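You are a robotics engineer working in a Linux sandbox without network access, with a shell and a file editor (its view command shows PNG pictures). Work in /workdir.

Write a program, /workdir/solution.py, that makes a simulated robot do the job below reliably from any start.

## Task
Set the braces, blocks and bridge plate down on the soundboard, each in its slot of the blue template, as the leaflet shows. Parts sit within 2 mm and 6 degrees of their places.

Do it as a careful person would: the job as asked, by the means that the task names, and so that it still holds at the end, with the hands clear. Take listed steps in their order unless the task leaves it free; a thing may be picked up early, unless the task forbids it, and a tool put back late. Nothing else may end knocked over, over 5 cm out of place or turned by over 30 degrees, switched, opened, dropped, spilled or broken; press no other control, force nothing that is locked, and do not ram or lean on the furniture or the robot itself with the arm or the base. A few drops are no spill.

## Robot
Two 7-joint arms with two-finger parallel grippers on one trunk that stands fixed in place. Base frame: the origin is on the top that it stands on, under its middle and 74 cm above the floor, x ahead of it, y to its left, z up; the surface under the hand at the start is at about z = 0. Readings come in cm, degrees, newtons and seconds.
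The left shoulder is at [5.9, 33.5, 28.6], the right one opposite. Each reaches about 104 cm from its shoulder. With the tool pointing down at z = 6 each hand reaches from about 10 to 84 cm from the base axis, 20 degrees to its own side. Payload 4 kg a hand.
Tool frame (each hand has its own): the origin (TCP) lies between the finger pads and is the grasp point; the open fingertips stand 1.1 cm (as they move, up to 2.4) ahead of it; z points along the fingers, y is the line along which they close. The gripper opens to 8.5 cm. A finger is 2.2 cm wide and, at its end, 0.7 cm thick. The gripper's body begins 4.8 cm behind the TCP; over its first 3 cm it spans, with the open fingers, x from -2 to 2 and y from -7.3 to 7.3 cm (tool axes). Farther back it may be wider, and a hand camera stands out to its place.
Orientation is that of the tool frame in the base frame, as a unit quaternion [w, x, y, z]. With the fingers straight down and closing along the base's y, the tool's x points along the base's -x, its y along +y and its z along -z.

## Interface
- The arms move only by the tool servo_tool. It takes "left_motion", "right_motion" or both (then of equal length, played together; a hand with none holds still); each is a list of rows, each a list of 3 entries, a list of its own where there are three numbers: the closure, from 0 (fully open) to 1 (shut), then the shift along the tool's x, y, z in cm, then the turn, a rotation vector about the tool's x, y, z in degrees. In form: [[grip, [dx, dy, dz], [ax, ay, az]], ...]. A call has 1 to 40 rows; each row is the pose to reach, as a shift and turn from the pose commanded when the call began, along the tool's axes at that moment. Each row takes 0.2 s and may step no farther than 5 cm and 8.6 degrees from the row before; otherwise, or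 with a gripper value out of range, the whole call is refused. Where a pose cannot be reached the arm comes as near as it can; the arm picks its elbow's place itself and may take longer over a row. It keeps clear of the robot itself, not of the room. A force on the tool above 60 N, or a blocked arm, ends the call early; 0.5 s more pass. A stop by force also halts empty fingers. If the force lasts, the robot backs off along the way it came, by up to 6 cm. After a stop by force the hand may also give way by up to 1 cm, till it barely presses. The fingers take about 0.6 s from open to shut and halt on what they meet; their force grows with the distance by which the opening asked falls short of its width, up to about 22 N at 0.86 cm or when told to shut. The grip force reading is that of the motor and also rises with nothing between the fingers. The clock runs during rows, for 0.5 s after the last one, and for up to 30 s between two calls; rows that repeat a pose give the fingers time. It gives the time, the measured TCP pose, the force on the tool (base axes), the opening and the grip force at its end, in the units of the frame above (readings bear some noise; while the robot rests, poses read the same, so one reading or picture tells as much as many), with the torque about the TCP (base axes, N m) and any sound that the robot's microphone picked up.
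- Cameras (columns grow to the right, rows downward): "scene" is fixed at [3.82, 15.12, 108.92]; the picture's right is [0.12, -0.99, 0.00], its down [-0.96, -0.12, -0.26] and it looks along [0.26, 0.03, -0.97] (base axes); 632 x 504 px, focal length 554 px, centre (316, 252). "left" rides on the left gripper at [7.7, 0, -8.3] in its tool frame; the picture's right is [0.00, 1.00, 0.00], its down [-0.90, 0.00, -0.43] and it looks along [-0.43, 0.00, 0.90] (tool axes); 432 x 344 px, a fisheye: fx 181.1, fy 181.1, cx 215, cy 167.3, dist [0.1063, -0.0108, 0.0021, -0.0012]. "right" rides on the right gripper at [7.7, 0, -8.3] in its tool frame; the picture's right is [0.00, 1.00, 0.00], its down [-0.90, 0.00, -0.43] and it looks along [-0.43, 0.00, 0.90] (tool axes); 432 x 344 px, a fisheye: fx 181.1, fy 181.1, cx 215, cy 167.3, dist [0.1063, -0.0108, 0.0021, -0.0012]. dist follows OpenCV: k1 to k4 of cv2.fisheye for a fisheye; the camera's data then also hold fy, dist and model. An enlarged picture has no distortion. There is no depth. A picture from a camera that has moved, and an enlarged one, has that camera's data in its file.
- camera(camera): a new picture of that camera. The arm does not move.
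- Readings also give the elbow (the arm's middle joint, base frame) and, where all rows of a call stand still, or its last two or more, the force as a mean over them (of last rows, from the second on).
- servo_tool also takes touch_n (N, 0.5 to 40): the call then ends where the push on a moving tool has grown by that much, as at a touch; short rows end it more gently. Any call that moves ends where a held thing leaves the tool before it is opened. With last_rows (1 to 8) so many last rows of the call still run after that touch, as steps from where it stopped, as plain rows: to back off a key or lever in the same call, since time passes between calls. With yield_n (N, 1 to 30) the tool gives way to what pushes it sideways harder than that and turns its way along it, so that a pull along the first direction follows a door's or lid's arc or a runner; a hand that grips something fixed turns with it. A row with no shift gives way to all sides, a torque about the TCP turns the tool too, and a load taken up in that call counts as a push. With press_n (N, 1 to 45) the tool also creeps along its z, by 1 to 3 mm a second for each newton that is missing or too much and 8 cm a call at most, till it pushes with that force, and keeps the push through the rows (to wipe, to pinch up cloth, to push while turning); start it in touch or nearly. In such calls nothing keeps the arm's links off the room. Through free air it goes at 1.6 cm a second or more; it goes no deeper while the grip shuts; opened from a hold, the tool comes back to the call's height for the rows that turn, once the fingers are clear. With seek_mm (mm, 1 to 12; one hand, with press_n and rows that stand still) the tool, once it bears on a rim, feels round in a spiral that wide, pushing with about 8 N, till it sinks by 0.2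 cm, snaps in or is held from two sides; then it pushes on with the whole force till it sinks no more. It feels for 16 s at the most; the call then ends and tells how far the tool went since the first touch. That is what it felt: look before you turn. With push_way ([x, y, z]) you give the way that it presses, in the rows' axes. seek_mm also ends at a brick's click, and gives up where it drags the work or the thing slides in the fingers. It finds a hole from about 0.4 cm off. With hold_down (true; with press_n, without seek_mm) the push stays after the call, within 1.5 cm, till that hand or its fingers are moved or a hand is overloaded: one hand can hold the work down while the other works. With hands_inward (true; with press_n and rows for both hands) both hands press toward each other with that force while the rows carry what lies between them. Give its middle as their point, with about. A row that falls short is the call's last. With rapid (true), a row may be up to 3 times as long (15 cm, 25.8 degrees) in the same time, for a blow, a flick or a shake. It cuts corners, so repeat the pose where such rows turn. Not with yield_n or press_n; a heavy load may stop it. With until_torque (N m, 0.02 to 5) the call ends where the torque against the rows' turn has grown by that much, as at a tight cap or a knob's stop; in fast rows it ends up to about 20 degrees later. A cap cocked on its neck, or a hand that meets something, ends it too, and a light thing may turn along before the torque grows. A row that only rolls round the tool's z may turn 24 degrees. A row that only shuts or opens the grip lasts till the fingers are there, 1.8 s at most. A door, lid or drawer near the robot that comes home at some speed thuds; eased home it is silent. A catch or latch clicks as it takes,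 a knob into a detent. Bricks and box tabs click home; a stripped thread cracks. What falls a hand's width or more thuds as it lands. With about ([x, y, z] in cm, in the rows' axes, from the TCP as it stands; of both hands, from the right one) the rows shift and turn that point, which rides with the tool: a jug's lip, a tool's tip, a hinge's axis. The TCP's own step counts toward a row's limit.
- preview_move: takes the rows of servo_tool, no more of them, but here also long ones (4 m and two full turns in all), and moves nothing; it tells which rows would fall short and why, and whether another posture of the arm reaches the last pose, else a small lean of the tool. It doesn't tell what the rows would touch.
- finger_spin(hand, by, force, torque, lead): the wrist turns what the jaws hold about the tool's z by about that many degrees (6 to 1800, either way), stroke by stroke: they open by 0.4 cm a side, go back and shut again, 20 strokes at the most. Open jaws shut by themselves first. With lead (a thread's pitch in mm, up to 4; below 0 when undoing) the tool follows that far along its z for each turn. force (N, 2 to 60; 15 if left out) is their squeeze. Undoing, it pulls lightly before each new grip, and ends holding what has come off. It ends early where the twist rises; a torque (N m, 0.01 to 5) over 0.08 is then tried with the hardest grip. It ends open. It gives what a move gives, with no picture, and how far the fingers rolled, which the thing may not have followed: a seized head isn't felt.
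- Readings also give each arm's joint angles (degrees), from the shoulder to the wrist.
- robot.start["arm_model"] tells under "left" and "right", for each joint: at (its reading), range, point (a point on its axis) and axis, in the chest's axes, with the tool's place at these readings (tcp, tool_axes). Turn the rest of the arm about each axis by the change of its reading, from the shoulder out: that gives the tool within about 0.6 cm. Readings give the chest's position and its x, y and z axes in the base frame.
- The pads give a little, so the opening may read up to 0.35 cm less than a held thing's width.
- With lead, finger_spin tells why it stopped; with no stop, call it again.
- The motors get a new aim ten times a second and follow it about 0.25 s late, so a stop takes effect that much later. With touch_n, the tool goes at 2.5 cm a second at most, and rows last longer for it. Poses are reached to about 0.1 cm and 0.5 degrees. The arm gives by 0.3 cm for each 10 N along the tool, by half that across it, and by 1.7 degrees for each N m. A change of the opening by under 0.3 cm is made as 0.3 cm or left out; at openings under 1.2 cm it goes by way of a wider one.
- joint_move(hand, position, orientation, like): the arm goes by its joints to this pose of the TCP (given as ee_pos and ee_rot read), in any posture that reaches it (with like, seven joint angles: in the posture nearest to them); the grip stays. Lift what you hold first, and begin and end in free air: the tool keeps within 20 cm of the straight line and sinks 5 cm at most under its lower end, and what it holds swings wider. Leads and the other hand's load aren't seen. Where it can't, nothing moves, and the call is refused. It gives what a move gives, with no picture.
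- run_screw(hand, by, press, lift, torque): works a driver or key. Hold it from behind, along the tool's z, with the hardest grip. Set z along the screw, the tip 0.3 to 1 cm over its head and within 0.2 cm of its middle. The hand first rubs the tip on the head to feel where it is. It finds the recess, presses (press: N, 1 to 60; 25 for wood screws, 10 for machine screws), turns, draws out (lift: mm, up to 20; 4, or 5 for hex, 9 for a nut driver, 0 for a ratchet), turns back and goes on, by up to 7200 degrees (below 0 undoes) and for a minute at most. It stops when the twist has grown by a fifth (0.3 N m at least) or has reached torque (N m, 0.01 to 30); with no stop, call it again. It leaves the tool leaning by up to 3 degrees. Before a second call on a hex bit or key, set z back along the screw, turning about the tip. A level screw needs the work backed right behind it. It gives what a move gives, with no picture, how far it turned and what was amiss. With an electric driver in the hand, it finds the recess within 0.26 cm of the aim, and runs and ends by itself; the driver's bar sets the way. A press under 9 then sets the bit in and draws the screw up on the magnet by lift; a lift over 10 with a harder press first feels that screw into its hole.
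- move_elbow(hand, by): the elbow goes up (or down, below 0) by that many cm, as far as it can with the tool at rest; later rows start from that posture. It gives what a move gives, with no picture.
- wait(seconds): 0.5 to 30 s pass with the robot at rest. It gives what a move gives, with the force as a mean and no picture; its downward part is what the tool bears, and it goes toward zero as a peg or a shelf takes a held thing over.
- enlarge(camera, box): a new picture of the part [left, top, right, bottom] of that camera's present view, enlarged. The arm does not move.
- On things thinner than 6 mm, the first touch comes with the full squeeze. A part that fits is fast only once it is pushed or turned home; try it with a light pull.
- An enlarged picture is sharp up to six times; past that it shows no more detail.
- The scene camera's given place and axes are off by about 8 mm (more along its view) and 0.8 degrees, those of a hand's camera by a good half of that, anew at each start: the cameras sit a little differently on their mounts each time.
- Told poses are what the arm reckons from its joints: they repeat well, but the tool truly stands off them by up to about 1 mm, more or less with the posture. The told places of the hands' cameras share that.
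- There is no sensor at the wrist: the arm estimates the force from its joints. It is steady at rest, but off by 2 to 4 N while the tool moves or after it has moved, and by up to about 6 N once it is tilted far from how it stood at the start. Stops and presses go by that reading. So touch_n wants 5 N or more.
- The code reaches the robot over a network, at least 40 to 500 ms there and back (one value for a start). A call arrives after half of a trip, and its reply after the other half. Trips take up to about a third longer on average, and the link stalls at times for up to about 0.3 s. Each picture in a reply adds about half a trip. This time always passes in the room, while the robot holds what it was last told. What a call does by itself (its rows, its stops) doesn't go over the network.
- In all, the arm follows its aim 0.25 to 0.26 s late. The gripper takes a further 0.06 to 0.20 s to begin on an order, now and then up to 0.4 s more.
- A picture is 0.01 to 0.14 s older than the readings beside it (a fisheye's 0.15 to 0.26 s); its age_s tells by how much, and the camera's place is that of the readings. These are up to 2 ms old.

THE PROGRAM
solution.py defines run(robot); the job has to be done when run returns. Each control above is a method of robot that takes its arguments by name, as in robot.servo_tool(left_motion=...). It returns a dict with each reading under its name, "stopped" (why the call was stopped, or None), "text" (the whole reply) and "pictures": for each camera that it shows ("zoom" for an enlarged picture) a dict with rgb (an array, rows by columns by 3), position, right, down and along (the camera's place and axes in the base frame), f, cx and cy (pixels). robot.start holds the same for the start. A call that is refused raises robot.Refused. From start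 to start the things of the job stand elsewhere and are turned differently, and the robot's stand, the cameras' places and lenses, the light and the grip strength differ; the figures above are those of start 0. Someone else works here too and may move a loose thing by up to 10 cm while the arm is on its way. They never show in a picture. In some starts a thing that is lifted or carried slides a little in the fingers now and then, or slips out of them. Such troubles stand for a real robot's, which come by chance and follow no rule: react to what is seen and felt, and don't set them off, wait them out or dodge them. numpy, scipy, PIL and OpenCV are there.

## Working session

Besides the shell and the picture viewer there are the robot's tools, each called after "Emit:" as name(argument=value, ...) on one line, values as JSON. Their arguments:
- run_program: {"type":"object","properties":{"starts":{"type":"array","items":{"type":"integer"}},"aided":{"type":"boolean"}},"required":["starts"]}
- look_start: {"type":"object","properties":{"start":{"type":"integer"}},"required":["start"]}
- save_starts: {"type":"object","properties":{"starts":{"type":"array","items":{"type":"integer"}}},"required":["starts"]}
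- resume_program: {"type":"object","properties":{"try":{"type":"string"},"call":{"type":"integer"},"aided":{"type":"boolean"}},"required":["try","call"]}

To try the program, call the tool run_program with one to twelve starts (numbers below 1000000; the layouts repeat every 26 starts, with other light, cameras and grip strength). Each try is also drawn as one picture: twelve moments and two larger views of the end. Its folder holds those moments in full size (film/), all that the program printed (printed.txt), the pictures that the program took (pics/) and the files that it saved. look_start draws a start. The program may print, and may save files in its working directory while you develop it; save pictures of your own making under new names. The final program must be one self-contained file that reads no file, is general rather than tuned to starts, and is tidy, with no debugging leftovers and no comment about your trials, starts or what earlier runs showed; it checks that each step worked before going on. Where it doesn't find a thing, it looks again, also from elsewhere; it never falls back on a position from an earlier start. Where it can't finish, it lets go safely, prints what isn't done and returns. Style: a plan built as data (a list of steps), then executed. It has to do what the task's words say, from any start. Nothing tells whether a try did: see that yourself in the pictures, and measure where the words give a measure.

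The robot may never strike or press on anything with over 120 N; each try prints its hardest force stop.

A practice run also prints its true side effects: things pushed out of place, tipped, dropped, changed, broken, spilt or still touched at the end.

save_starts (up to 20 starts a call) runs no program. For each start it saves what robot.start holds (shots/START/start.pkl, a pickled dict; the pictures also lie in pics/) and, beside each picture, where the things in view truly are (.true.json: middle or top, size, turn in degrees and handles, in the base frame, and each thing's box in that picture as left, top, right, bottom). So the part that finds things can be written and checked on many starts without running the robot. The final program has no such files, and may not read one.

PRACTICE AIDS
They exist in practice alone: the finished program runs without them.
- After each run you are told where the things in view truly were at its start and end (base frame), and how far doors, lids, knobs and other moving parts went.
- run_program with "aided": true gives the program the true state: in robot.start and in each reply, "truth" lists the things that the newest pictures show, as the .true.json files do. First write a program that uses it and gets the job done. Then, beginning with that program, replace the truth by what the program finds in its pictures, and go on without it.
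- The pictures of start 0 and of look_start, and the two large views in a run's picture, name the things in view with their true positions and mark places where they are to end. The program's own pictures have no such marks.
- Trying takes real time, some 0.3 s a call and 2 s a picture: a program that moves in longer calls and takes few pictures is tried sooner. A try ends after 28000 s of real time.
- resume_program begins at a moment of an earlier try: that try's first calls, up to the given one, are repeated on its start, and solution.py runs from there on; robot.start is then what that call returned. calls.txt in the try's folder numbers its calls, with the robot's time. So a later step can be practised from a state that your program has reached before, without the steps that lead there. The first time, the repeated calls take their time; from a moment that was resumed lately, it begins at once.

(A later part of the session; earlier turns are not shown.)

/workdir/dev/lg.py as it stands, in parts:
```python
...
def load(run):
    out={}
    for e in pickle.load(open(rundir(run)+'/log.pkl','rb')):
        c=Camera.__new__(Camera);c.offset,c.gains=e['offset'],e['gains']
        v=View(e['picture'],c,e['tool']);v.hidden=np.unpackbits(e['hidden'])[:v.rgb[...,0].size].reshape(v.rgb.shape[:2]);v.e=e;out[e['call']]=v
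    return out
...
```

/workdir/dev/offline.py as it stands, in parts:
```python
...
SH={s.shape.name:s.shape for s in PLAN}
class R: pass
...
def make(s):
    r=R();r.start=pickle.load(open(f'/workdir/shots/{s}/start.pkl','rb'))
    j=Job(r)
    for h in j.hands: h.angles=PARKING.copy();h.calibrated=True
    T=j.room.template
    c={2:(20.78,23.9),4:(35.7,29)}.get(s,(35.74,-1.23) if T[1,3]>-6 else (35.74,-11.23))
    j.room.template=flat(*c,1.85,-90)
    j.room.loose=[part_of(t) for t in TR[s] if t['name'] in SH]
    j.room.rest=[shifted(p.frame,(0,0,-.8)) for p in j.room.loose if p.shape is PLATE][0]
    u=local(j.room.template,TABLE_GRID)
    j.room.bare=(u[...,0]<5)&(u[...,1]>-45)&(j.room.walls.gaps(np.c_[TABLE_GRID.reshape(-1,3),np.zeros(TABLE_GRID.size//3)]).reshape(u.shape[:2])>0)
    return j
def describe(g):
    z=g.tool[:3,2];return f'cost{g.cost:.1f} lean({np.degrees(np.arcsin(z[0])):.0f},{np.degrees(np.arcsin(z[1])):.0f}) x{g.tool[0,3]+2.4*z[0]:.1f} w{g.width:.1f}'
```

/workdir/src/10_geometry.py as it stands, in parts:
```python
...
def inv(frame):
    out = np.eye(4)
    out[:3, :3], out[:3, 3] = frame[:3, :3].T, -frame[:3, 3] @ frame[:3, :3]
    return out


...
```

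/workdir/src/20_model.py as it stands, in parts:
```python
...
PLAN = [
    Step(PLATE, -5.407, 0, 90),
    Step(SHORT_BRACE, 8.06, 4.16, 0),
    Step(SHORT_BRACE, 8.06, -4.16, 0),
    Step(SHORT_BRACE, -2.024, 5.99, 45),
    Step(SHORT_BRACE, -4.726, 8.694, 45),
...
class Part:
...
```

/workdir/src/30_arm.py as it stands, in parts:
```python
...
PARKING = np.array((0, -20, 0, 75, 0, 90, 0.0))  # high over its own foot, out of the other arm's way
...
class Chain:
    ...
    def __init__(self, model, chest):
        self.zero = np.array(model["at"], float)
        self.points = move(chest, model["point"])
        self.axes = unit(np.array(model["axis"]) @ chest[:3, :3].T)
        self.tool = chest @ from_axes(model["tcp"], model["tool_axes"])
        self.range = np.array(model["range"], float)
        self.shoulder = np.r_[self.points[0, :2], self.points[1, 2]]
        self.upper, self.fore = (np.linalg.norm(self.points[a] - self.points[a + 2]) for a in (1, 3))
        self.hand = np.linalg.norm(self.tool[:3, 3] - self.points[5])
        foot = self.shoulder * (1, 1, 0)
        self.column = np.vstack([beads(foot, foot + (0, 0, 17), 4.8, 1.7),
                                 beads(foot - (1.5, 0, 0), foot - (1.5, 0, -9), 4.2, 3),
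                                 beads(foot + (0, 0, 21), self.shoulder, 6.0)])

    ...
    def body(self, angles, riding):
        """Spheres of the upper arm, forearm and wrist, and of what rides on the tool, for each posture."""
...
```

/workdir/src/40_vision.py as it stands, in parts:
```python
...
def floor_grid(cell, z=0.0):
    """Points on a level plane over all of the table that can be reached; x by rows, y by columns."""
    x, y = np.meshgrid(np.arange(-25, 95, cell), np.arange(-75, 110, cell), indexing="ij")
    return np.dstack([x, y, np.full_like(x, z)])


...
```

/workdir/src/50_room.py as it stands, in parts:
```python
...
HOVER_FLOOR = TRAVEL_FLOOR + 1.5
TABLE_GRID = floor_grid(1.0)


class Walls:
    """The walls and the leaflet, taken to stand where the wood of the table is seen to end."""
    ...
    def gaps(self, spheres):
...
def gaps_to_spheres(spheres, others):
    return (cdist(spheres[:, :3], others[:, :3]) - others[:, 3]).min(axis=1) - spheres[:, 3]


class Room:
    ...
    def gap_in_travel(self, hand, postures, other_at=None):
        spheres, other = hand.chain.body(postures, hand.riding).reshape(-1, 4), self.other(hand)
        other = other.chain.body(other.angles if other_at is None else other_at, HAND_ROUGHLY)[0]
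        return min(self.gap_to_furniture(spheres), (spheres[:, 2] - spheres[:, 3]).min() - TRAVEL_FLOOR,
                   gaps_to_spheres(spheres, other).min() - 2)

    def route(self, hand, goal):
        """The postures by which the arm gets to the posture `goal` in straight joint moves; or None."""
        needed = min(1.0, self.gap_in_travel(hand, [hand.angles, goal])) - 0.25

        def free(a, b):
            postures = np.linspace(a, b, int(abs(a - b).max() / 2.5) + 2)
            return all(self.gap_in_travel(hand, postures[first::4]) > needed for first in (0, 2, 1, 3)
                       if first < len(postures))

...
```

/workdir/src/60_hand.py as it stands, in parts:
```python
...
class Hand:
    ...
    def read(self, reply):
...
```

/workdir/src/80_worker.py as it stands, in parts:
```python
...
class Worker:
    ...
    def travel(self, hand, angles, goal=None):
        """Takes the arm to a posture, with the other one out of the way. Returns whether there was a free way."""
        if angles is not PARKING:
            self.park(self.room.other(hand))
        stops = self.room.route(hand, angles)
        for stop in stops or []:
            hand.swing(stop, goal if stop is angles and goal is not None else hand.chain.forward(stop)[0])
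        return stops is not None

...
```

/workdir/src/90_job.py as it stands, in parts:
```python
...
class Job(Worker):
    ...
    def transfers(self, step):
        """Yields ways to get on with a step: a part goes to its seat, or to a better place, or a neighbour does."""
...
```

View /tmp/a.png

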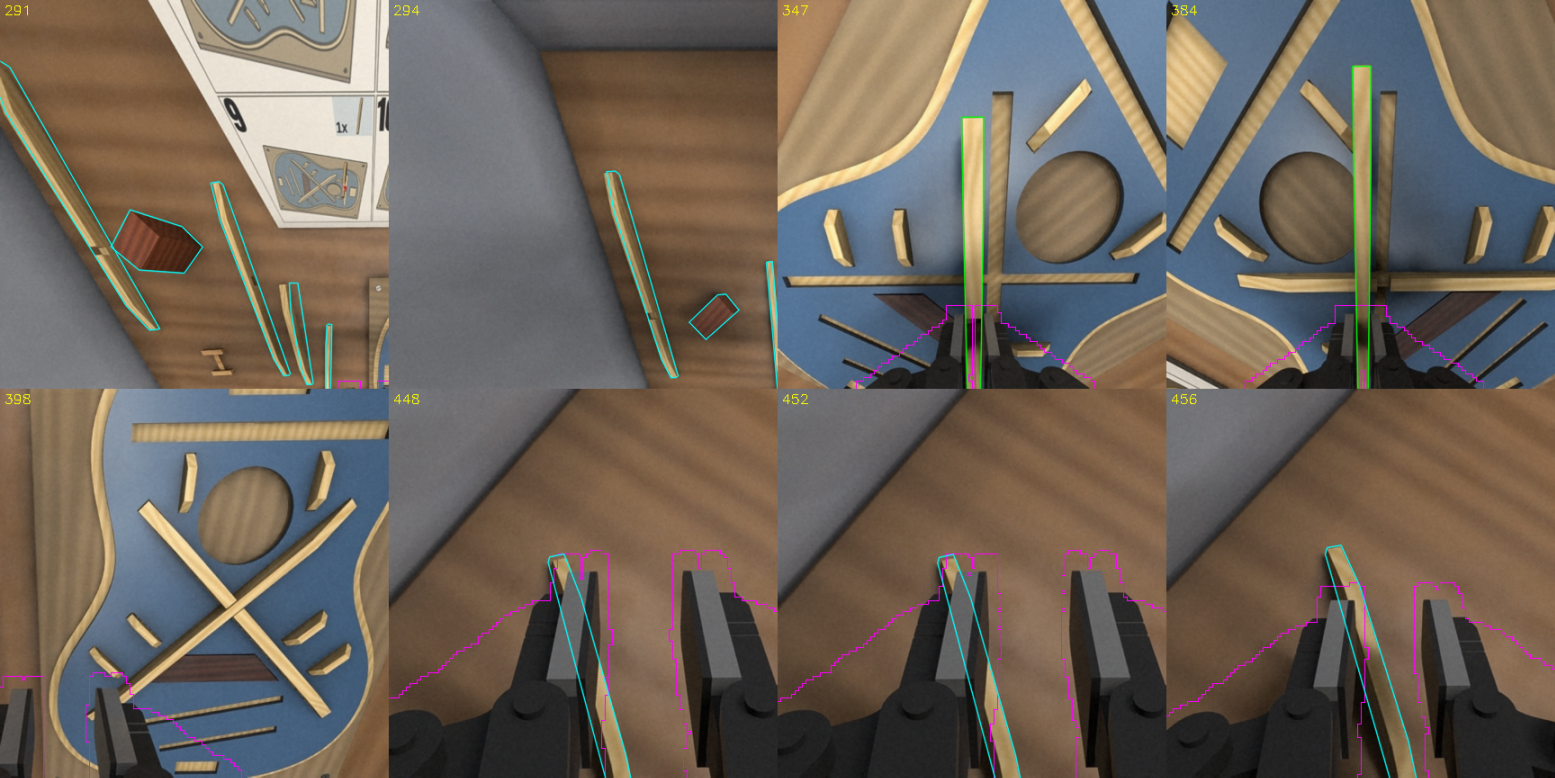

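```bash
cd /workdir; cat >> dev/offline.py <<'E'
def snap(run,call):
    d=sorted(glob.glob(f'/workdir/runs/{run}*'))[0]
    first,snaps=pickle.load(open(d+'/snaps.pkl','rb'));sn=snaps[max(c for c in snaps if c<=call)]
    r=R();r.start=first;job=Job(r);room=job.room
    for h in job.hands:
        h.camera.offset,h.asked,h.aim=sn['hands'][h.name][:3];h.angles=PARKING.copy()
    room.template,room.rest,room.bare=sn['template'],sn['rest'],sn['bare']
    room.walls=Walls([h.overview for h in job.hands],room.template)
    job.able=[h for h in job.hands if h.name in sn['able']]
    room.loose=[Part(SH[n],f,k) for n,f,k in sn['loose']]
    room.seated={PLAN[k]:Part(PLAN[k].shape,room.template@PLAN[k].seat) for k in sn['seated']}
    return job,PLAN[sn['step']]
E
sed -i 's/for h in j.hands: h.angles=PARKING.copy();h.calibrated=True/for h in j.hands: h.angles=PARKING.copy();j.able.append(h)/' dev/offline.py
cat > /tmp/d.py <<'E'
exec(open('/workdir/dev/offline.py').read())
j,step=snap('014',441);room=j.room
for t,_ in itertools.islice(j.transfers(step),2):
    h=t.hand;print(h.name,describe(t.grasp),t.pick.angles,t.put.angles,t.pick.hover[:3,3])
    h.angles=t.pick.angles;h.opening=.6;h.load=t.part;h.held=inv(t.grasp.holding)
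    sp=h.chain.body(h.angles,h.riding)[0]
    print(room.gap_in_travel(h,h.angles),room.gap_in_travel(h,t.put.angles),room.walls.gaps(sp).min(),gaps_to_spheres(sp,room.fixed).min(),(sp[:,2]-sp[:,3]).min())
    t0=time.time();print(room.route(h,t.put.angles),time.time()-t0)
E
python3 /tmp/d.py; grep -n "take\|STOP" runs/014_start0/printed.txt | tail -3; sed -n 440,466p runs/014_start0/calls.txt | tr '\n' ' '
```

```text
left cost12.5 lean(47,-22) x0.4 w0.6 [150.9  67.1 -60.  142.5  22.6  40.2  90.5] [  42.2   45.1   30.   127.1    6.3   57.9 -151.7] [ 5.5 46.3  9.8]
1.0849188520913446 1.5002670770931559 3.624978298086775 1.5849188520913446 6.73945919755506
None 1.4690816402435303
left cost13.3 lean(47,-22) x-1.1 w0.6 [166.   49.7 -30.  141.6 -10.4  41.1 138.1] [ 34.7  46.  -30.  141.9  45.   62.6 157.8] [ 4.5 45.2  9.8]
0.6739327829285853 1.5001551770504467 4.724561307600007 1.1739327829285853 6.789083012712826
[array([130.5,  19.7, -26.1, 124.9,   2.5,  62.4, 125. ]), array([155.4,  10.4,  -7.6, 141.8,  30.4,  48.7, 142.2]), array([ 34.7,  46. , -30. , 141.9,  45. ,  62.6, 157.8])] 0.183990478515625
143:[435 274s]     servo_tool {'touch_n': 5} STOP stopped in row 5 (left hand): the force on the tool changed by as much as was asked; the commanded pose now lies on the row's line, as far along as the tool got 
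148:[446 282s] take short tone bar [ 7.08 46.71  0.  ] 47.0 left cost 12.5 lean [ 47. -22.] x -1.4 open 2.0 to [20. 39.  0.] 135.0
150:[450 286s] take short tone bar [ 7.08 46.71  0.  ] 47.0 left cost 12.5 lean [ 47. -22.] x -1.4 open 2.0 to [20. 39.  0.] 135.0
440 672.6 s enlarge 441 675.8 s servo_tool 442 678.5 s joint_move 443 681.1 s joint_move 444 682.6 s joint_move 445 687.4 s joint_move 446 689.0 s joint_move 447 690.1 s wait 448 690.1 s enlarge 449 693.1 s servo_tool 450 693.9 s joint_move 451 695.0 s wait 452 695.0 s enlarge 453 695.8 s servo_tool 454 698.2 s servo_tool 455 699.2 s wait 456 699.3 s enlarge 457 700.1 s servo_tool 458 701.6 s servo_tool 459 702.4 s servo_tool 460 703.2 s servo_tool 461 703.9 s servo_tool 462 704.7 s servo_tool 463 705.6 s servo_tool 464 711.2 s servo_tool 465 716.7 s servo_tool 466 718.3 s servo_tool 
```

```bash
cd /workdir; python3 - <<'E'
s=open('src/50_room.py').read()
a=s.index('    def route(')
s=s[:a]+'''    def route(self, hand, start, goal):
        """The postures by which the arm gets from `start` to `goal` in straight joint moves; or None.

        Where the straight move is not free, two random trees grow toward each other.
        """
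        needed = min(1.0, self.gap_in_travel(hand, [start, goal])) - 0.25

        def free(a, b):
            postures = np.linspace(a, b, int(abs(a - b).max() / 2.5) + 2)[::-1]
            return all(self.gap_in_travel(hand, postures[first::4]) > needed for first in (0, 2, 1, 3)
                       if first < len(postures))

        def grow(ways, aim):
            """Adds steps toward `aim` to a tree. Returns the way there, if it gets there."""
            way = ways[np.argmin(np.linalg.norm(([way[-1] for way in ways] - aim) * JOINT_SWEEP, axis=1))]
            for stop in np.linspace(way[-1], aim, int(np.linalg.norm((way[-1] - aim) * JOINT_SWEEP) / 12) + 2)[1:]:
                if not free(way[-1], stop):
                    return None
                way = way + [stop]
                ways.append(way)
            return way

        if free(start, goal):
            return [goal]
        trees, chance = ([[start]], [[goal]]), np.random.default_rng(0)
        for attempt in range(1500):
            own, other = trees[attempt % 2], trees[1 - attempt % 2]
            near = chance.choice([own[chance.integers(len(own))][-1], start + chance.random() * (goal - start)])
            count = len(own)
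            grow(own, np.clip(near + chance.normal(0, min(10 + attempt / 5, 35), 7), *hand.chain.handy_range))
            joined = grow(other, own[-1][-1]) if len(own) > count else None
            if joined:
                way = (own[-1] + joined[-2::-1])[::-1 if attempt % 2 else 1]
                stops, index = [], 0
                while index < len(way) - 1:
                    index = next(ahead for ahead in range(len(way) - 1, index, -1)
                                 if ahead == index + 1 or free(way[index], way[ahead]))
                    stops.append(way[index])
                return stops
        return None
'''
s=s.replace("TABLE_GRID = floor_grid(1.0)\n","TABLE_GRID = floor_grid(1.0)\nJOINT_SWEEP = np.array((1, 1, 0.8, 0.8, 0.5, 0.5, 0.2))  # how much each joint moves the arm about\n")
open('src/50_room.py','w').write(s)
s=open('src/30_arm.py').read()
s=s.replace('''        self.shoulder =''','''        self.handy_range = (np.maximum(self.range[:, 0] + 3, (-180, -60, -120, 30, -120, -20, -180)),
                            self.range[:, 1] - 3)
        self.shoulder =''',1)
open('src/30_arm.py','w').write(s)
s=open('src/80_worker.py').read()
s=s.replace("self.room.route(hand, angles)","self.room.route(hand, hand.angles, angles)")
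open('src/80_worker.py','w').write(s)
E
python3 - <<'E'
exec(open('/workdir/dev/offline.py').read())
j,step=snap('014',441);room=j.room
print(j.hands[0].chain.range.T)
for t,_ in itertools.islice(j.transfers(step),6):
    h=t.hand;print(h.name,describe(t.grasp),t.pick.angles,t.put.angles,t.pick.hover[:3,3])
    h.angles=t.pick.angles;h.opening=.6;h.load=t.part;h.held=inv(t.grasp.holding)
    t0=time.time();print(room.route(h,h.angles,t.put.angles),time.time()-t0)
    h.load=None;h.angles=PARKING
E
```

```text
[[-175. -126. -175.    2. -175. -117. -175.]
 [ 175.  126.  175.  145.  175.  117.  175.]]
left cost12.5 lean(47,-22) x0.4 w0.6 [150.9  67.1 -60.  142.5  22.6  40.2  90.5] [  42.2   45.1   30.   127.1    6.3   57.9 -151.7] [ 5.5 46.3  9.8]
[array([124.4,  35.2, -65.1, 139.2,   3.5,  49. ,  92.3]), array([  49.2,   -0.2,  -14.5,  130.2,   16.9,   62.2, -114.3]), array([  42.2,   45.1,   30. ,  127.1,    6.3,   57.9, -151.7])] 0.7239954471588135
left cost13.3 lean(47,-22) x-1.1 w0.6 [166.   49.7 -30.  141.6 -10.4  41.1 138.1] [ 34.7  46.  -30.  141.9  45.   62.6 157.8] [ 4.5 45.2  9.8]
[array([144.6,  30.2, -72.9, 118.1,  44.5,  77.2, 138.5]), array([ 82.4,  45.3, -40.7, 142. ,  57.2,  74.4, 172. ]), array([ 34.7,  46. , -30. , 141.9,  45. ,  62.6, 157.8])] 0.32717347145080566
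left cost13.5 lean(55,-22) x0.3 w0.6 [162.7  59.6 -30.  139.   -9.2  43.  143.1] [ 36.4  56.7 -30.  138.6  45.4  69.8 151.5] [ 5.3 46.1  9.6]
[array([142.6,  43.3, -50. , 100.1,  -1.3,  77.1, 147.8]), array([145.1,  -5.6,  45.5, 138.1,  36.9,  76.6, 150.5]), array([ 36.4,  56.7, -30. , 138.6,  45.4,  69.8, 151.5])] 2.351243495941162
left cost14.3 lean(55,-22) x1.8 w0.6 [165.4  60.1 -30.  140.6 -12.5  40.  144.7] [ 56.9  51.3   0.  141.6  38.2  51.4 170.9] [ 6.3 47.2  9.6]
[array([111.5,  20.9, -18.6, 142. , -16.3,  48.6, 172. ]), array([ 78.3,  22.4,   5.2, 131.6,  -8.2,  63.8, 160.3]), array([ 54.7,  29.6,  33.1, 123.2,  38.5,  90.5, 143. ]), array([ 56.9,  51.3,   0. , 141.6,  38.2,  51.4, 170.9])] 0.4385547637939453
left cost14.3 lean(55,-22) x-1.2 w0.6 [160.3  59.1 -30.  137.3  -6.4  46.1 142. ] [ 38.   56.2 -30.  136.2  43.2  70.9 153.4] [ 4.2 45.   9.6]
[array([126.9,  -9.2,   8.3, 113.2, -11.8, 108.4, 170.9]), array([ 78.1,   9.9,  28.9, 107.8,  11.2,  80.4, 172. ]), array([ 38. ,  56.2, -30. , 136.2,  43.2,  70.9, 153.4])] 0.8754651546478271
left cost15.2 lean(43,-30) x0.4 w0.6 [-161.9   46.5    0.   138.5  -30.6   53.4  161.7] [  42.2   45.1   30.   127.1    6.3   57.9 -151.7] [ 5.3 46.6  9.7]
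None 5.731808185577393
```

```bash
cd /workdir; ls; ls src dev runs; wc -l src/*.py dev/*.py; cat dev/build.sh dev/devbuild.sh
```

```text
dev
pics
runs
shots
solution.py
src
start0
dev:
__pycache__
ba.py
boards.pkl
build.sh
devbuild.sh
kin.py
lg.py
logs.py
mont.py
offline.py
outline.py
outline2.py
ov.py
rect.py
side.py
survey_run.py
t_patch.py
t_plan.py
top.py
truth.pkl
wrap.py

runs:
002_start1
004_start0
005_start0
006_start0
007_start0
008_start0
009_start3
010_start0
010_start2
010_start3
011_start0
012_start0
013_start0
014_start0

src:
10_geometry.py
20_model.py
30_arm.py
40_vision.py
45_parts.py
50_room.py
60_hand.py
70_grasp.py
80_worker.py
90_job.py
   120 src/10_geometry.py
   143 src/20_model.py
   135 src/30_arm.py
   221 src/40_vision.py
   138 src/45_parts.py
   144 src/50_room.py
   121 src/60_hand.py
   144 src/70_grasp.py
   169 src/80_worker.py
   201 src/90_job.py
   101 dev/ba.py
    41 dev/kin.py
    33 dev/lg.py
    11 dev/logs.py
    17 dev/mont.py
    35 dev/offline.py
    27 dev/outline.py
    30 dev/outline2.py
    14 dev/ov.py
    18 dev/rect.py
    24 dev/side.py
    31 dev/survey_run.py
    24 dev/t_patch.py
    15 dev/t_plan.py
    22 dev/top.py
    75 dev/wrap.py
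  2054 total
cd /workdir; cat src/[0-9]*.py > solution.py
cd /workdir; cat src/[0-9]*.py dev/wrap.py $@ > solution.py; python3 -c "import solution"
```

```bash
cd /workdir; cat src/10_geometry.py src/20_model.py src/30_arm.py
```

```text
"""Braces a guitar soundboard: every part goes into its slot of the blue template.

Lengths are in cm, angles in degrees; a pose is a 4 x 4 matrix in the base frame.
The hand cameras are calibrated on the template, the parts are found by colour and
measured by their edges, and each one is lined up with its slot as the camera sees both.
"""
import copy
import functools
import itertools
from collections import Counter
from dataclasses import dataclass, replace

import cv2
import numpy as np
from scipy.interpolate import CubicSpline
from scipy.spatial.distance import cdist
from scipy.spatial.transform import Rotation


# ---------------------------------------------------------------- geometry

def rot(turn):
    """The rotation matrix of a rotation vector."""
    return cv2.Rodrigues(np.radians(np.asarray(turn, float)))[0]


def turn_of(matrix):
    """The rotation vector of a rotation matrix or a pose."""
    return Rotation.from_matrix(matrix[:3, :3]).as_rotvec(degrees=True)


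def pose(shift=(0, 0, 0), turn=(0, 0, 0)):
    out = np.eye(4)
    out[:3, :3], out[:3, 3] = rot(turn), shift
    return out


def flat(x, y, z, yaw):
    return pose((x, y, z), (0, 0, yaw))


def from_axes(origin, axes):
    out = np.eye(4)
    out[:3, :3], out[:3, 3] = Rotation.from_matrix(np.transpose(axes)).as_matrix(), origin
    return out


def inv(frame):
    out = np.eye(4)
    out[:3, :3], out[:3, 3] = frame[:3, :3].T, -frame[:3, 3] @ frame[:3, :3]
    return out


def move(frame, points):
    return np.asarray(points) @ frame[:3, :3].T + frame[:3, 3]


def local(frame, points):
    return (np.asarray(points) - frame[:3, 3]) @ frame[:3, :3]


def shifted(frame, shift):
    return pose(shift) @ frame


def raised(frame, by):
    return shifted(frame, (0, 0, by))


def between(a, b, share):
    """The pose that far along the straight way from a to b."""
    step = inv(a) @ b
    return a @ pose(step[:3, 3] * share, turn_of(step) * share)


def heading(vector):
    return np.degrees(np.arctan2(vector[1], vector[0]))


def wrap(angle, period=360):
    return (angle + period / 2) % period - period / 2


def unit(vectors):
    return vectors / np.maximum(np.linalg.norm(vectors, axis=-1, keepdims=True), 1e-9)


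def gap_between(a, b):
    """How far two poses are apart: distance and angle."""
    return np.linalg.norm(a[:3, 3] - b[:3, 3]), np.linalg.norm(turn_of(inv(a) @ b))


def along_sides(polygon, spacing, margin):
    """Points on the sides of a closed polygon, clear of its corners, and the sides' directions."""
    points, ways = [], []
    for a, b in zip(polygon, np.roll(polygon, -1, axis=0)):
        length = np.linalg.norm(b - a)
        if length > 2 * margin:
            runs = np.linspace(margin, length - margin, max(3, int(length / spacing)))
            points += [a + unit(b - a) * run for run in runs]
            ways += [unit(b - a)] * len(runs)
    return np.array(points), np.array(ways)


def robust_fit(errors, start, spread, scale, rounds=4):
    """Gauss-Newton on errors(x), with outliers weighed down and a prior of `spread` about zero."""
    x = np.array(start, float)
    first = errors(x)
    slopes = np.array([(errors(x + 1e-4 * step) - first) / 1e-4 for step in np.eye(len(x))]).T
    prior = np.diag(1 / np.square(spread))
    for _ in range(rounds):
        miss = errors(x)
        weight = 1 / (scale ** 2 + miss ** 2)
        x -= np.linalg.solve(slopes.T @ (slopes * weight[:, None]) + prior,
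                             slopes.T @ (weight * miss) + prior @ x)
    return x


POINTING_DOWN = pose(turn=(0, 180, 0))
HALF_TURN = pose(turn=(0, 0, 180))


# ---------------------------------------------------------------- the parts and the template

TEMPLATE_TOP = 1.85
SLOT_DEPTH = 0.4
SLOT_PLAY = 0.05
NOTCH_X = 2.26
REST_SIZE = (4.4, 3.2, 0.8)


@dataclass(eq=False)
class Shape:
    """A kind of part. Its frame lies in the middle of the underside, with x along it and z up."""
    name: str
    corners: np.ndarray      # the first four go round the underside
    pale: bool               # spruce, or else a dark wood
    tip_height: float        # where the fingertips take it, over the underside
    reversible: bool = True  # fits its slot either way round
    notch_z: float = 0       # the height of the middle of its notch, which lies at NOTCH_X

    @property
    def size(self):
        return np.ptp(self.corners, axis=0)


def rectangle(length, width, z):
    return np.array([(x * length / 2, y * width / 2, z) for x, y in ((-1, -1), (1, -1), (1, 1), (-1, 1))])


def cuboid(length, width, height):
    return np.vstack([rectangle(length, width, 0), rectangle(length, width, height)])


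def brace(name, length, width, height, notch_z=0):
    ridge = rectangle(length - 2 * min(0.22 * length, 3.5), width, height)
    return Shape(name, np.vstack([cuboid(length, width, 0.6), ridge]), True, 0.6, not notch_z, notch_z)


PLATE = Shape("bridge plate", np.array([(x, y, z) for z in (0, 0.5) for x, y in
                                        ((-2.8, -1.2), (2.8, -1.2), (5.2, 1.2), (-5.2, 1.2))]),
              pale=False, tip_height=0.12, reversible=False)
SHORT_BRACE = brace("short brace", 3.4, 0.6, 1.3)
WIDE_BRACE = brace("wide cross brace", 23.8, 0.9, 1.5, notch_z=1.1)
SLIM_BRACE = brace("slim cross brace", 23.8, 0.7, 1.5, notch_z=0.35)
LONG_TONE_BAR = brace("long tone bar", 13.26, 0.6, 1.4)
SHORT_TONE_BAR = brace("short tone bar", 10.0, 0.6, 1.4)
TRANSVERSE_BAR = brace("transverse bar", 15.6, 0.9, 1.7)
TAIL_BLOCK = Shape("tail block", cuboid(3.8, 1.4, 5), pale=False, tip_height=2.2)
NECK_BLOCK = Shape("neck block", cuboid(4.6, 2.6, 5), pale=False, tip_height=2.2)


@dataclass(eq=False)
class Step:
    """A part and its slot. The template's frame lies on top at the crossing, x toward the neck."""
    shape: Shape
    x: float
    y: float
    yaw: float

    @property
    def seat(self):
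        return flat(self.x, self.y, -SLOT_DEPTH, self.yaw)

    @property
    def rim(self):
        corners = self.shape.corners[:4]
        ahead, behind = (unit(np.roll(corners, by, axis=0) - corners) for by in (-1, 1))
        outward = -(ahead + behind) / np.cross(ahead, behind)[:, 2:]
        return move(raised(self.seat, SLOT_DEPTH), corners + SLOT_PLAY * outward)


# In the order of the leaflet.
PLAN = [
    Step(PLATE, -5.407, 0, 90),
    Step(SHORT_BRACE, 8.06, 4.16, 0),
    Step(SHORT_BRACE, 8.06, -4.16, 0),
    Step(SHORT_BRACE, -2.024, 5.99, 45),
    Step(SHORT_BRACE, -4.726, 8.694, 45),
    Step(SHORT_BRACE, -2.024, -5.99, -45),
    Step(SHORT_BRACE, -4.726, -8.694, -45),
    Step(WIDE_BRACE, -1.6, -1.6, 45),
    Step(SLIM_BRACE, -1.6, 1.6, -45),
    Step(LONG_TONE_BAR, -9.71, 0.5, 101.31),
    Step(SHORT_TONE_BAR, -12.51, -1.3, 101.53),
    Step(TRANSVERSE_BAR, 10.915, 0, 90),
    Step(TAIL_BLOCK, -15.815, 0, 90),
    Step(NECK_BLOCK, 14.12, 0, 90),
]

# The board, and on it the two bouts of the soundboard: the middle of the underside, and the size.
BOARD = [(pose((x, 0, -TEMPLATE_TOP)), size) for x, size in
         ((-0.5, (37, 28, 1.2)), (-8.5, (18.6, 25.8, TEMPLATE_TOP)), (8, (17.2, 19.8, TEMPLATE_TOP)))]
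HALF_OUTLINE = [(16.3, 0), (16.04, 4.18), (14.13, 8.11), (9.36, 9.51), (3.91, 8.44), (-0.29, 9.32),
                (-3.97, 11.41), (-7.17, 12.47), (-10.8, 12.33), (-14.56, 10.15), (-16.89, 5.51), (-17.51, 0)]


def template_outline():
    """Clockwise, so that the blue lies to the right of it, as of the slots' rims."""
    knots = [(x, -y, 0) for x, y in HALF_OUTLINE] + [(x, y, 0) for x, y in HALF_OUTLINE[-2::-1]]
    curve = CubicSpline(np.linspace(0, 1, len(knots)), knots, bc_type="periodic")
    return curve(np.linspace(0, 1, 240, endpoint=False))


OUTLINE = template_outline()
SOUNDHOLE = np.array([move(flat(5.91, 0, 0, angle), (3.1, 0, 0)) for angle in range(0, 360, 8)])


def template_edges():
    """Points on the edges of the blue, and the edges' directions."""
    runs = [along_sides(step.rim, 0.3, 0.18) for step in PLAN]
    runs += [(curve, unit(np.roll(curve, -1, axis=0) - np.roll(curve, 1, axis=0)))
             for curve in (OUTLINE, SOUNDHOLE)]
    points, ways = (np.vstack(column) for column in zip(*runs))
    off_crossing = np.linalg.norm(points, axis=1) > 0.9
    return points[off_crossing], ways[off_crossing]


TEMPLATE_EDGES = template_edges()


def on_blue(points):
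    """Which points of the template's plane lie on the blue."""
    def inside(polygon):
        return np.array([cv2.pointPolygonTest(polygon[:, :2].astype(np.float32), point[:2], False) > 0
                         for point in points])

    return inside(OUTLINE) & ~np.any([inside(SOUNDHOLE)] + [inside(step.rim) for step in PLAN], axis=0)


@dataclass(eq=False)
class Part:
    shape: Shape
    frame: np.ndarray
    facing_known: bool = False

    @property
    def corners(self):
        return move(self.frame, self.shape.corners)

    @property
    def middle(self):
        return move(self.frame, (0, 0, self.shape.size[2] / 2))


# ---------------------------------------------------------------- the robot's shape

FULL_OPENING = 8.5
PAD_WIDTH = 2.2
LENS = np.array((7.7, 0, -8.3))
PARKING = np.array((0, -20, 0, 75, 0, 90, 0.0))  # high over its own foot, out of the other arm's way


def tip_reach(opening):
    """How far the fingertips stand ahead of the TCP: they swing on a parallel linkage."""
    return np.sqrt(5.715 ** 2 - (opening / 2 - 0.49) ** 2) - 3.265


def beads(a, b, radius, spacing=None):
    """Spheres (x, y, z, radius) along a line."""
    count = int(np.linalg.norm(np.subtract(b, a)) / (spacing or radius * 0.7)) + 2
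    return np.c_[np.linspace(a, b, count), np.full(count, radius)]


def placed(frames, spheres):
    """The spheres, riding on one pose or on each of many."""
    centres = spheres[:, :3] @ np.swapaxes(frames[..., :3, :3], -1, -2) + frames[..., None, :3, 3]
    return np.concatenate([centres, np.broadcast_to(spheres[:, 3:], centres[..., :1].shape)], axis=-1)


@functools.cache
def hand_shape(opening):
    """Spheres that fill the gripper and its cameras, in the tool frame."""
    half, tip = opening / 2, tip_reach(opening)
    swing = np.arcsin(3.76 / 5.715) - np.arcsin((half - 0.49) / 5.715) - np.radians(6.8)
    knuckle = (3.06 + 3.17 * np.cos(swing), -8.35 + 3.17 * np.sin(swing))
    joint = (half + 2.55, tip - 5.1)
    finger = [beads((-1.05, half + out, tip - up), (1.05, half + out, tip - up), 0.05, 0.6)
              for out in (0.05, 0.7) for up in (0.05, 0.6, 1.2, 1.8)]
    for x in (-0.6, 0.6):
        finger += [beads((x, half + 0.8, tip - 2.6), (x, *joint), 0.8, 0.8),
                   beads((x, *joint), (x, *knuckle), 0.85, 0.8),
                   beads((x, *knuckle), (x, 3.06, -8.35), 0.8, 1.2),
                   beads((2 * x, half + 0.8, tip - 3.6), (2 * x, 1.3, -7.7), 0.8, 1.5)]
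    finger = np.vstack(finger)
    return np.vstack([finger, finger * (1, -1, 1, 1),
                      beads((0, -1.8, -6.8), (0, 1.8, -6.8), 2.0),
                      beads((0, 0, -10.5), (0, 0, -17), 4.0),
                      beads((5.3, -2.8, -15.1), (5.3, 2.8, -15.1), 2.1),
                      beads((4.0, 0, -11.5), (7.0, 0, -10.5), 1.2),
                      [(8.7, 0, -10, 2.3)]])


def part_shape(shape):
    """Spheres along the edges of a part's two sides."""
    rings = [shape.corners[:4], shape.corners[-4:]]
    points = np.vstack([along_sides(ring, 1.0, 0)[0] for ring in rings])
    return np.c_[points, np.zeros(len(points))]


HAND_ROUGHLY = np.array([(0, 0, -1, 4.5), (0, -4, -6, 4), (0, 4, -6, 4), (2, 0, -14, 6.5), (8, 0, -10, 3)])
CAMERA_POST = np.vstack([beads((0, 0, 0), (0, 0, 8), 5.2, 2), beads((0, 0, 12), (-22, 0, 100), 3.0, 3),
                         beads((-10, -1.5, 12), (6.6, -1.5, 12), 1.8, 2), beads((-10, 1.5, 12), (6.6, 1.5, 12), 1.8, 2)])


class Chain:
    """The joints of one arm."""

    def __init__(self, model, chest):
        self.zero = np.array(model["at"], float)
        self.points = move(chest, model["point"])
        self.axes = unit(np.array(model["axis"]) @ chest[:3, :3].T)
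        self.tool = chest @ from_axes(model["tcp"], model["tool_axes"])
        self.range = np.array(model["range"], float)
        self.handy_range = (np.maximum(self.range[:, 0] + 3, (-180, -60, -120, 30, -120, -20, -180)),
                            self.range[:, 1] - 3)
        self.shoulder = np.r_[self.points[0, :2], self.points[1, 2]]
        self.upper, self.fore = (np.linalg.norm(self.points[a] - self.points[a + 2]) for a in (1, 3))
        self.hand = np.linalg.norm(self.tool[:3, 3] - self.points[5])
        foot = self.shoulder * (1, 1, 0)
        self.column = np.vstack([beads(foot, foot + (0, 0, 17), 4.8, 1.7),
                                 beads(foot - (1.5, 0, 0), foot - (1.5, 0, -9), 4.2, 3),
                                 beads(foot + (0, 0, 21), self.shoulder, 6.0)])

    def forward(self, angles):
        """The tool's pose, and a point and the axis of each joint; for one posture or many."""
        turns = np.subtract(angles, self.zero)[..., None] * self.axes
        links = np.zeros(turns.shape[:-1] + (4, 4))
        links[..., :3, :3] = Rotation.from_rotvec(turns.reshape(-1, 3), True).as_matrix().reshape(turns.shape + (3,))
        links[..., :3, 3] = self.points - (links[..., :3, :3] @ self.points[..., None])[..., 0]
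        links[..., 3, 3] = 1
        for joint in range(1, 7):
            links[..., joint, :, :] = links[..., joint - 1, :, :] @ links[..., joint, :, :]
        points = (links[..., :3, :3] @ self.points[..., None])[..., 0] + links[..., :3, 3]
        return links[..., 6, :, :] @ self.tool, points, (links[..., :3, :3] @ self.axes[..., None])[..., 0]

    def slack(self, angles):
        """The least distance of a joint from the end of its range."""
        return min((angles - self.range[:, 0]).min(), (self.range[:, 1] - angles).min())

    def follow(self, goal, angles):
        """The posture next to `angles`, with the same swivel, that puts the tool at `goal`; or None."""
        angles, free = np.array(angles, float), [0, 1, 3, 4, 5, 6]
        for _ in range(15):
            tool, points, axes = self.forward(angles)
            miss = np.r_[goal[:3, 3] - tool[:3, 3], np.radians(turn_of(goal @ inv(tool))) * 30]
            if np.linalg.norm(miss) < 0.03:
                return angles
            slopes = np.c_[np.cross(axes, tool[:3, 3] - points), axes * 30].T[:, free]
            step = np.degrees(slopes.T @ np.linalg.solve(slopes @ slopes.T + np.eye(6), miss))
            angles[free] += step * min(1, 30 / abs(step).max())
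        return None

    def posture(self, goal, swivel=0):
        """An elbow-up posture for `goal`, well within the joints' ranges; or None."""
        reach = goal[:3, 3] - self.hand * goal[:3, 2] - self.shoulder
        span = np.linalg.norm(reach)
        cosine = (span ** 2 - self.upper ** 2 - self.fore ** 2) / (2 * self.upper * self.fore)
        if not np.cos(np.radians(self.range[3, 1] - 2)) < cosine < 0.96:
            return None
        bend = np.degrees(np.arccos(cosine))
        lift = np.degrees(np.arcsin(reach[2] / span) + np.arccos(
            (span ** 2 + self.upper ** 2 - self.fore ** 2) / (2 * span * self.upper)))
        angles = np.array([heading(reach) * self.axes[0, 2], 90 - lift, swivel, bend, 0, 90 + lift - bend, 0])
        tool, _, axes = self.forward(angles)
        angles[6] = heading((inv(tool) @ goal)[:2, 0]) * np.sign(axes[6] @ tool[:3, 2])
        angles = self.follow(goal, angles)
        return None if angles is None or self.slack(wrap(angles)) < 3 else wrap(angles)

    def body(self, angles, riding):
        """Spheres of the upper arm, forearm and wrist, and of what rides on the tool, for each posture."""
        tools, points, _ = self.forward(np.atleast_2d(angles))
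        links = []
        for a, b, shares, radius in ((1, 3, np.linspace(0.5, 1, 5), 6.3), (3, 5, np.linspace(0, 1, 8), 5.0),
                                     (5, 6, np.linspace(0, 1, 7), 4.3)):
            centres = points[:, a, None] + shares[:, None] * (points[:, b] - points[:, a])[:, None]
            links.append(np.dstack([centres, np.full(centres.shape[:2], radius)]))
        return np.concatenate(links + [placed(tools, riding)], axis=1)
```

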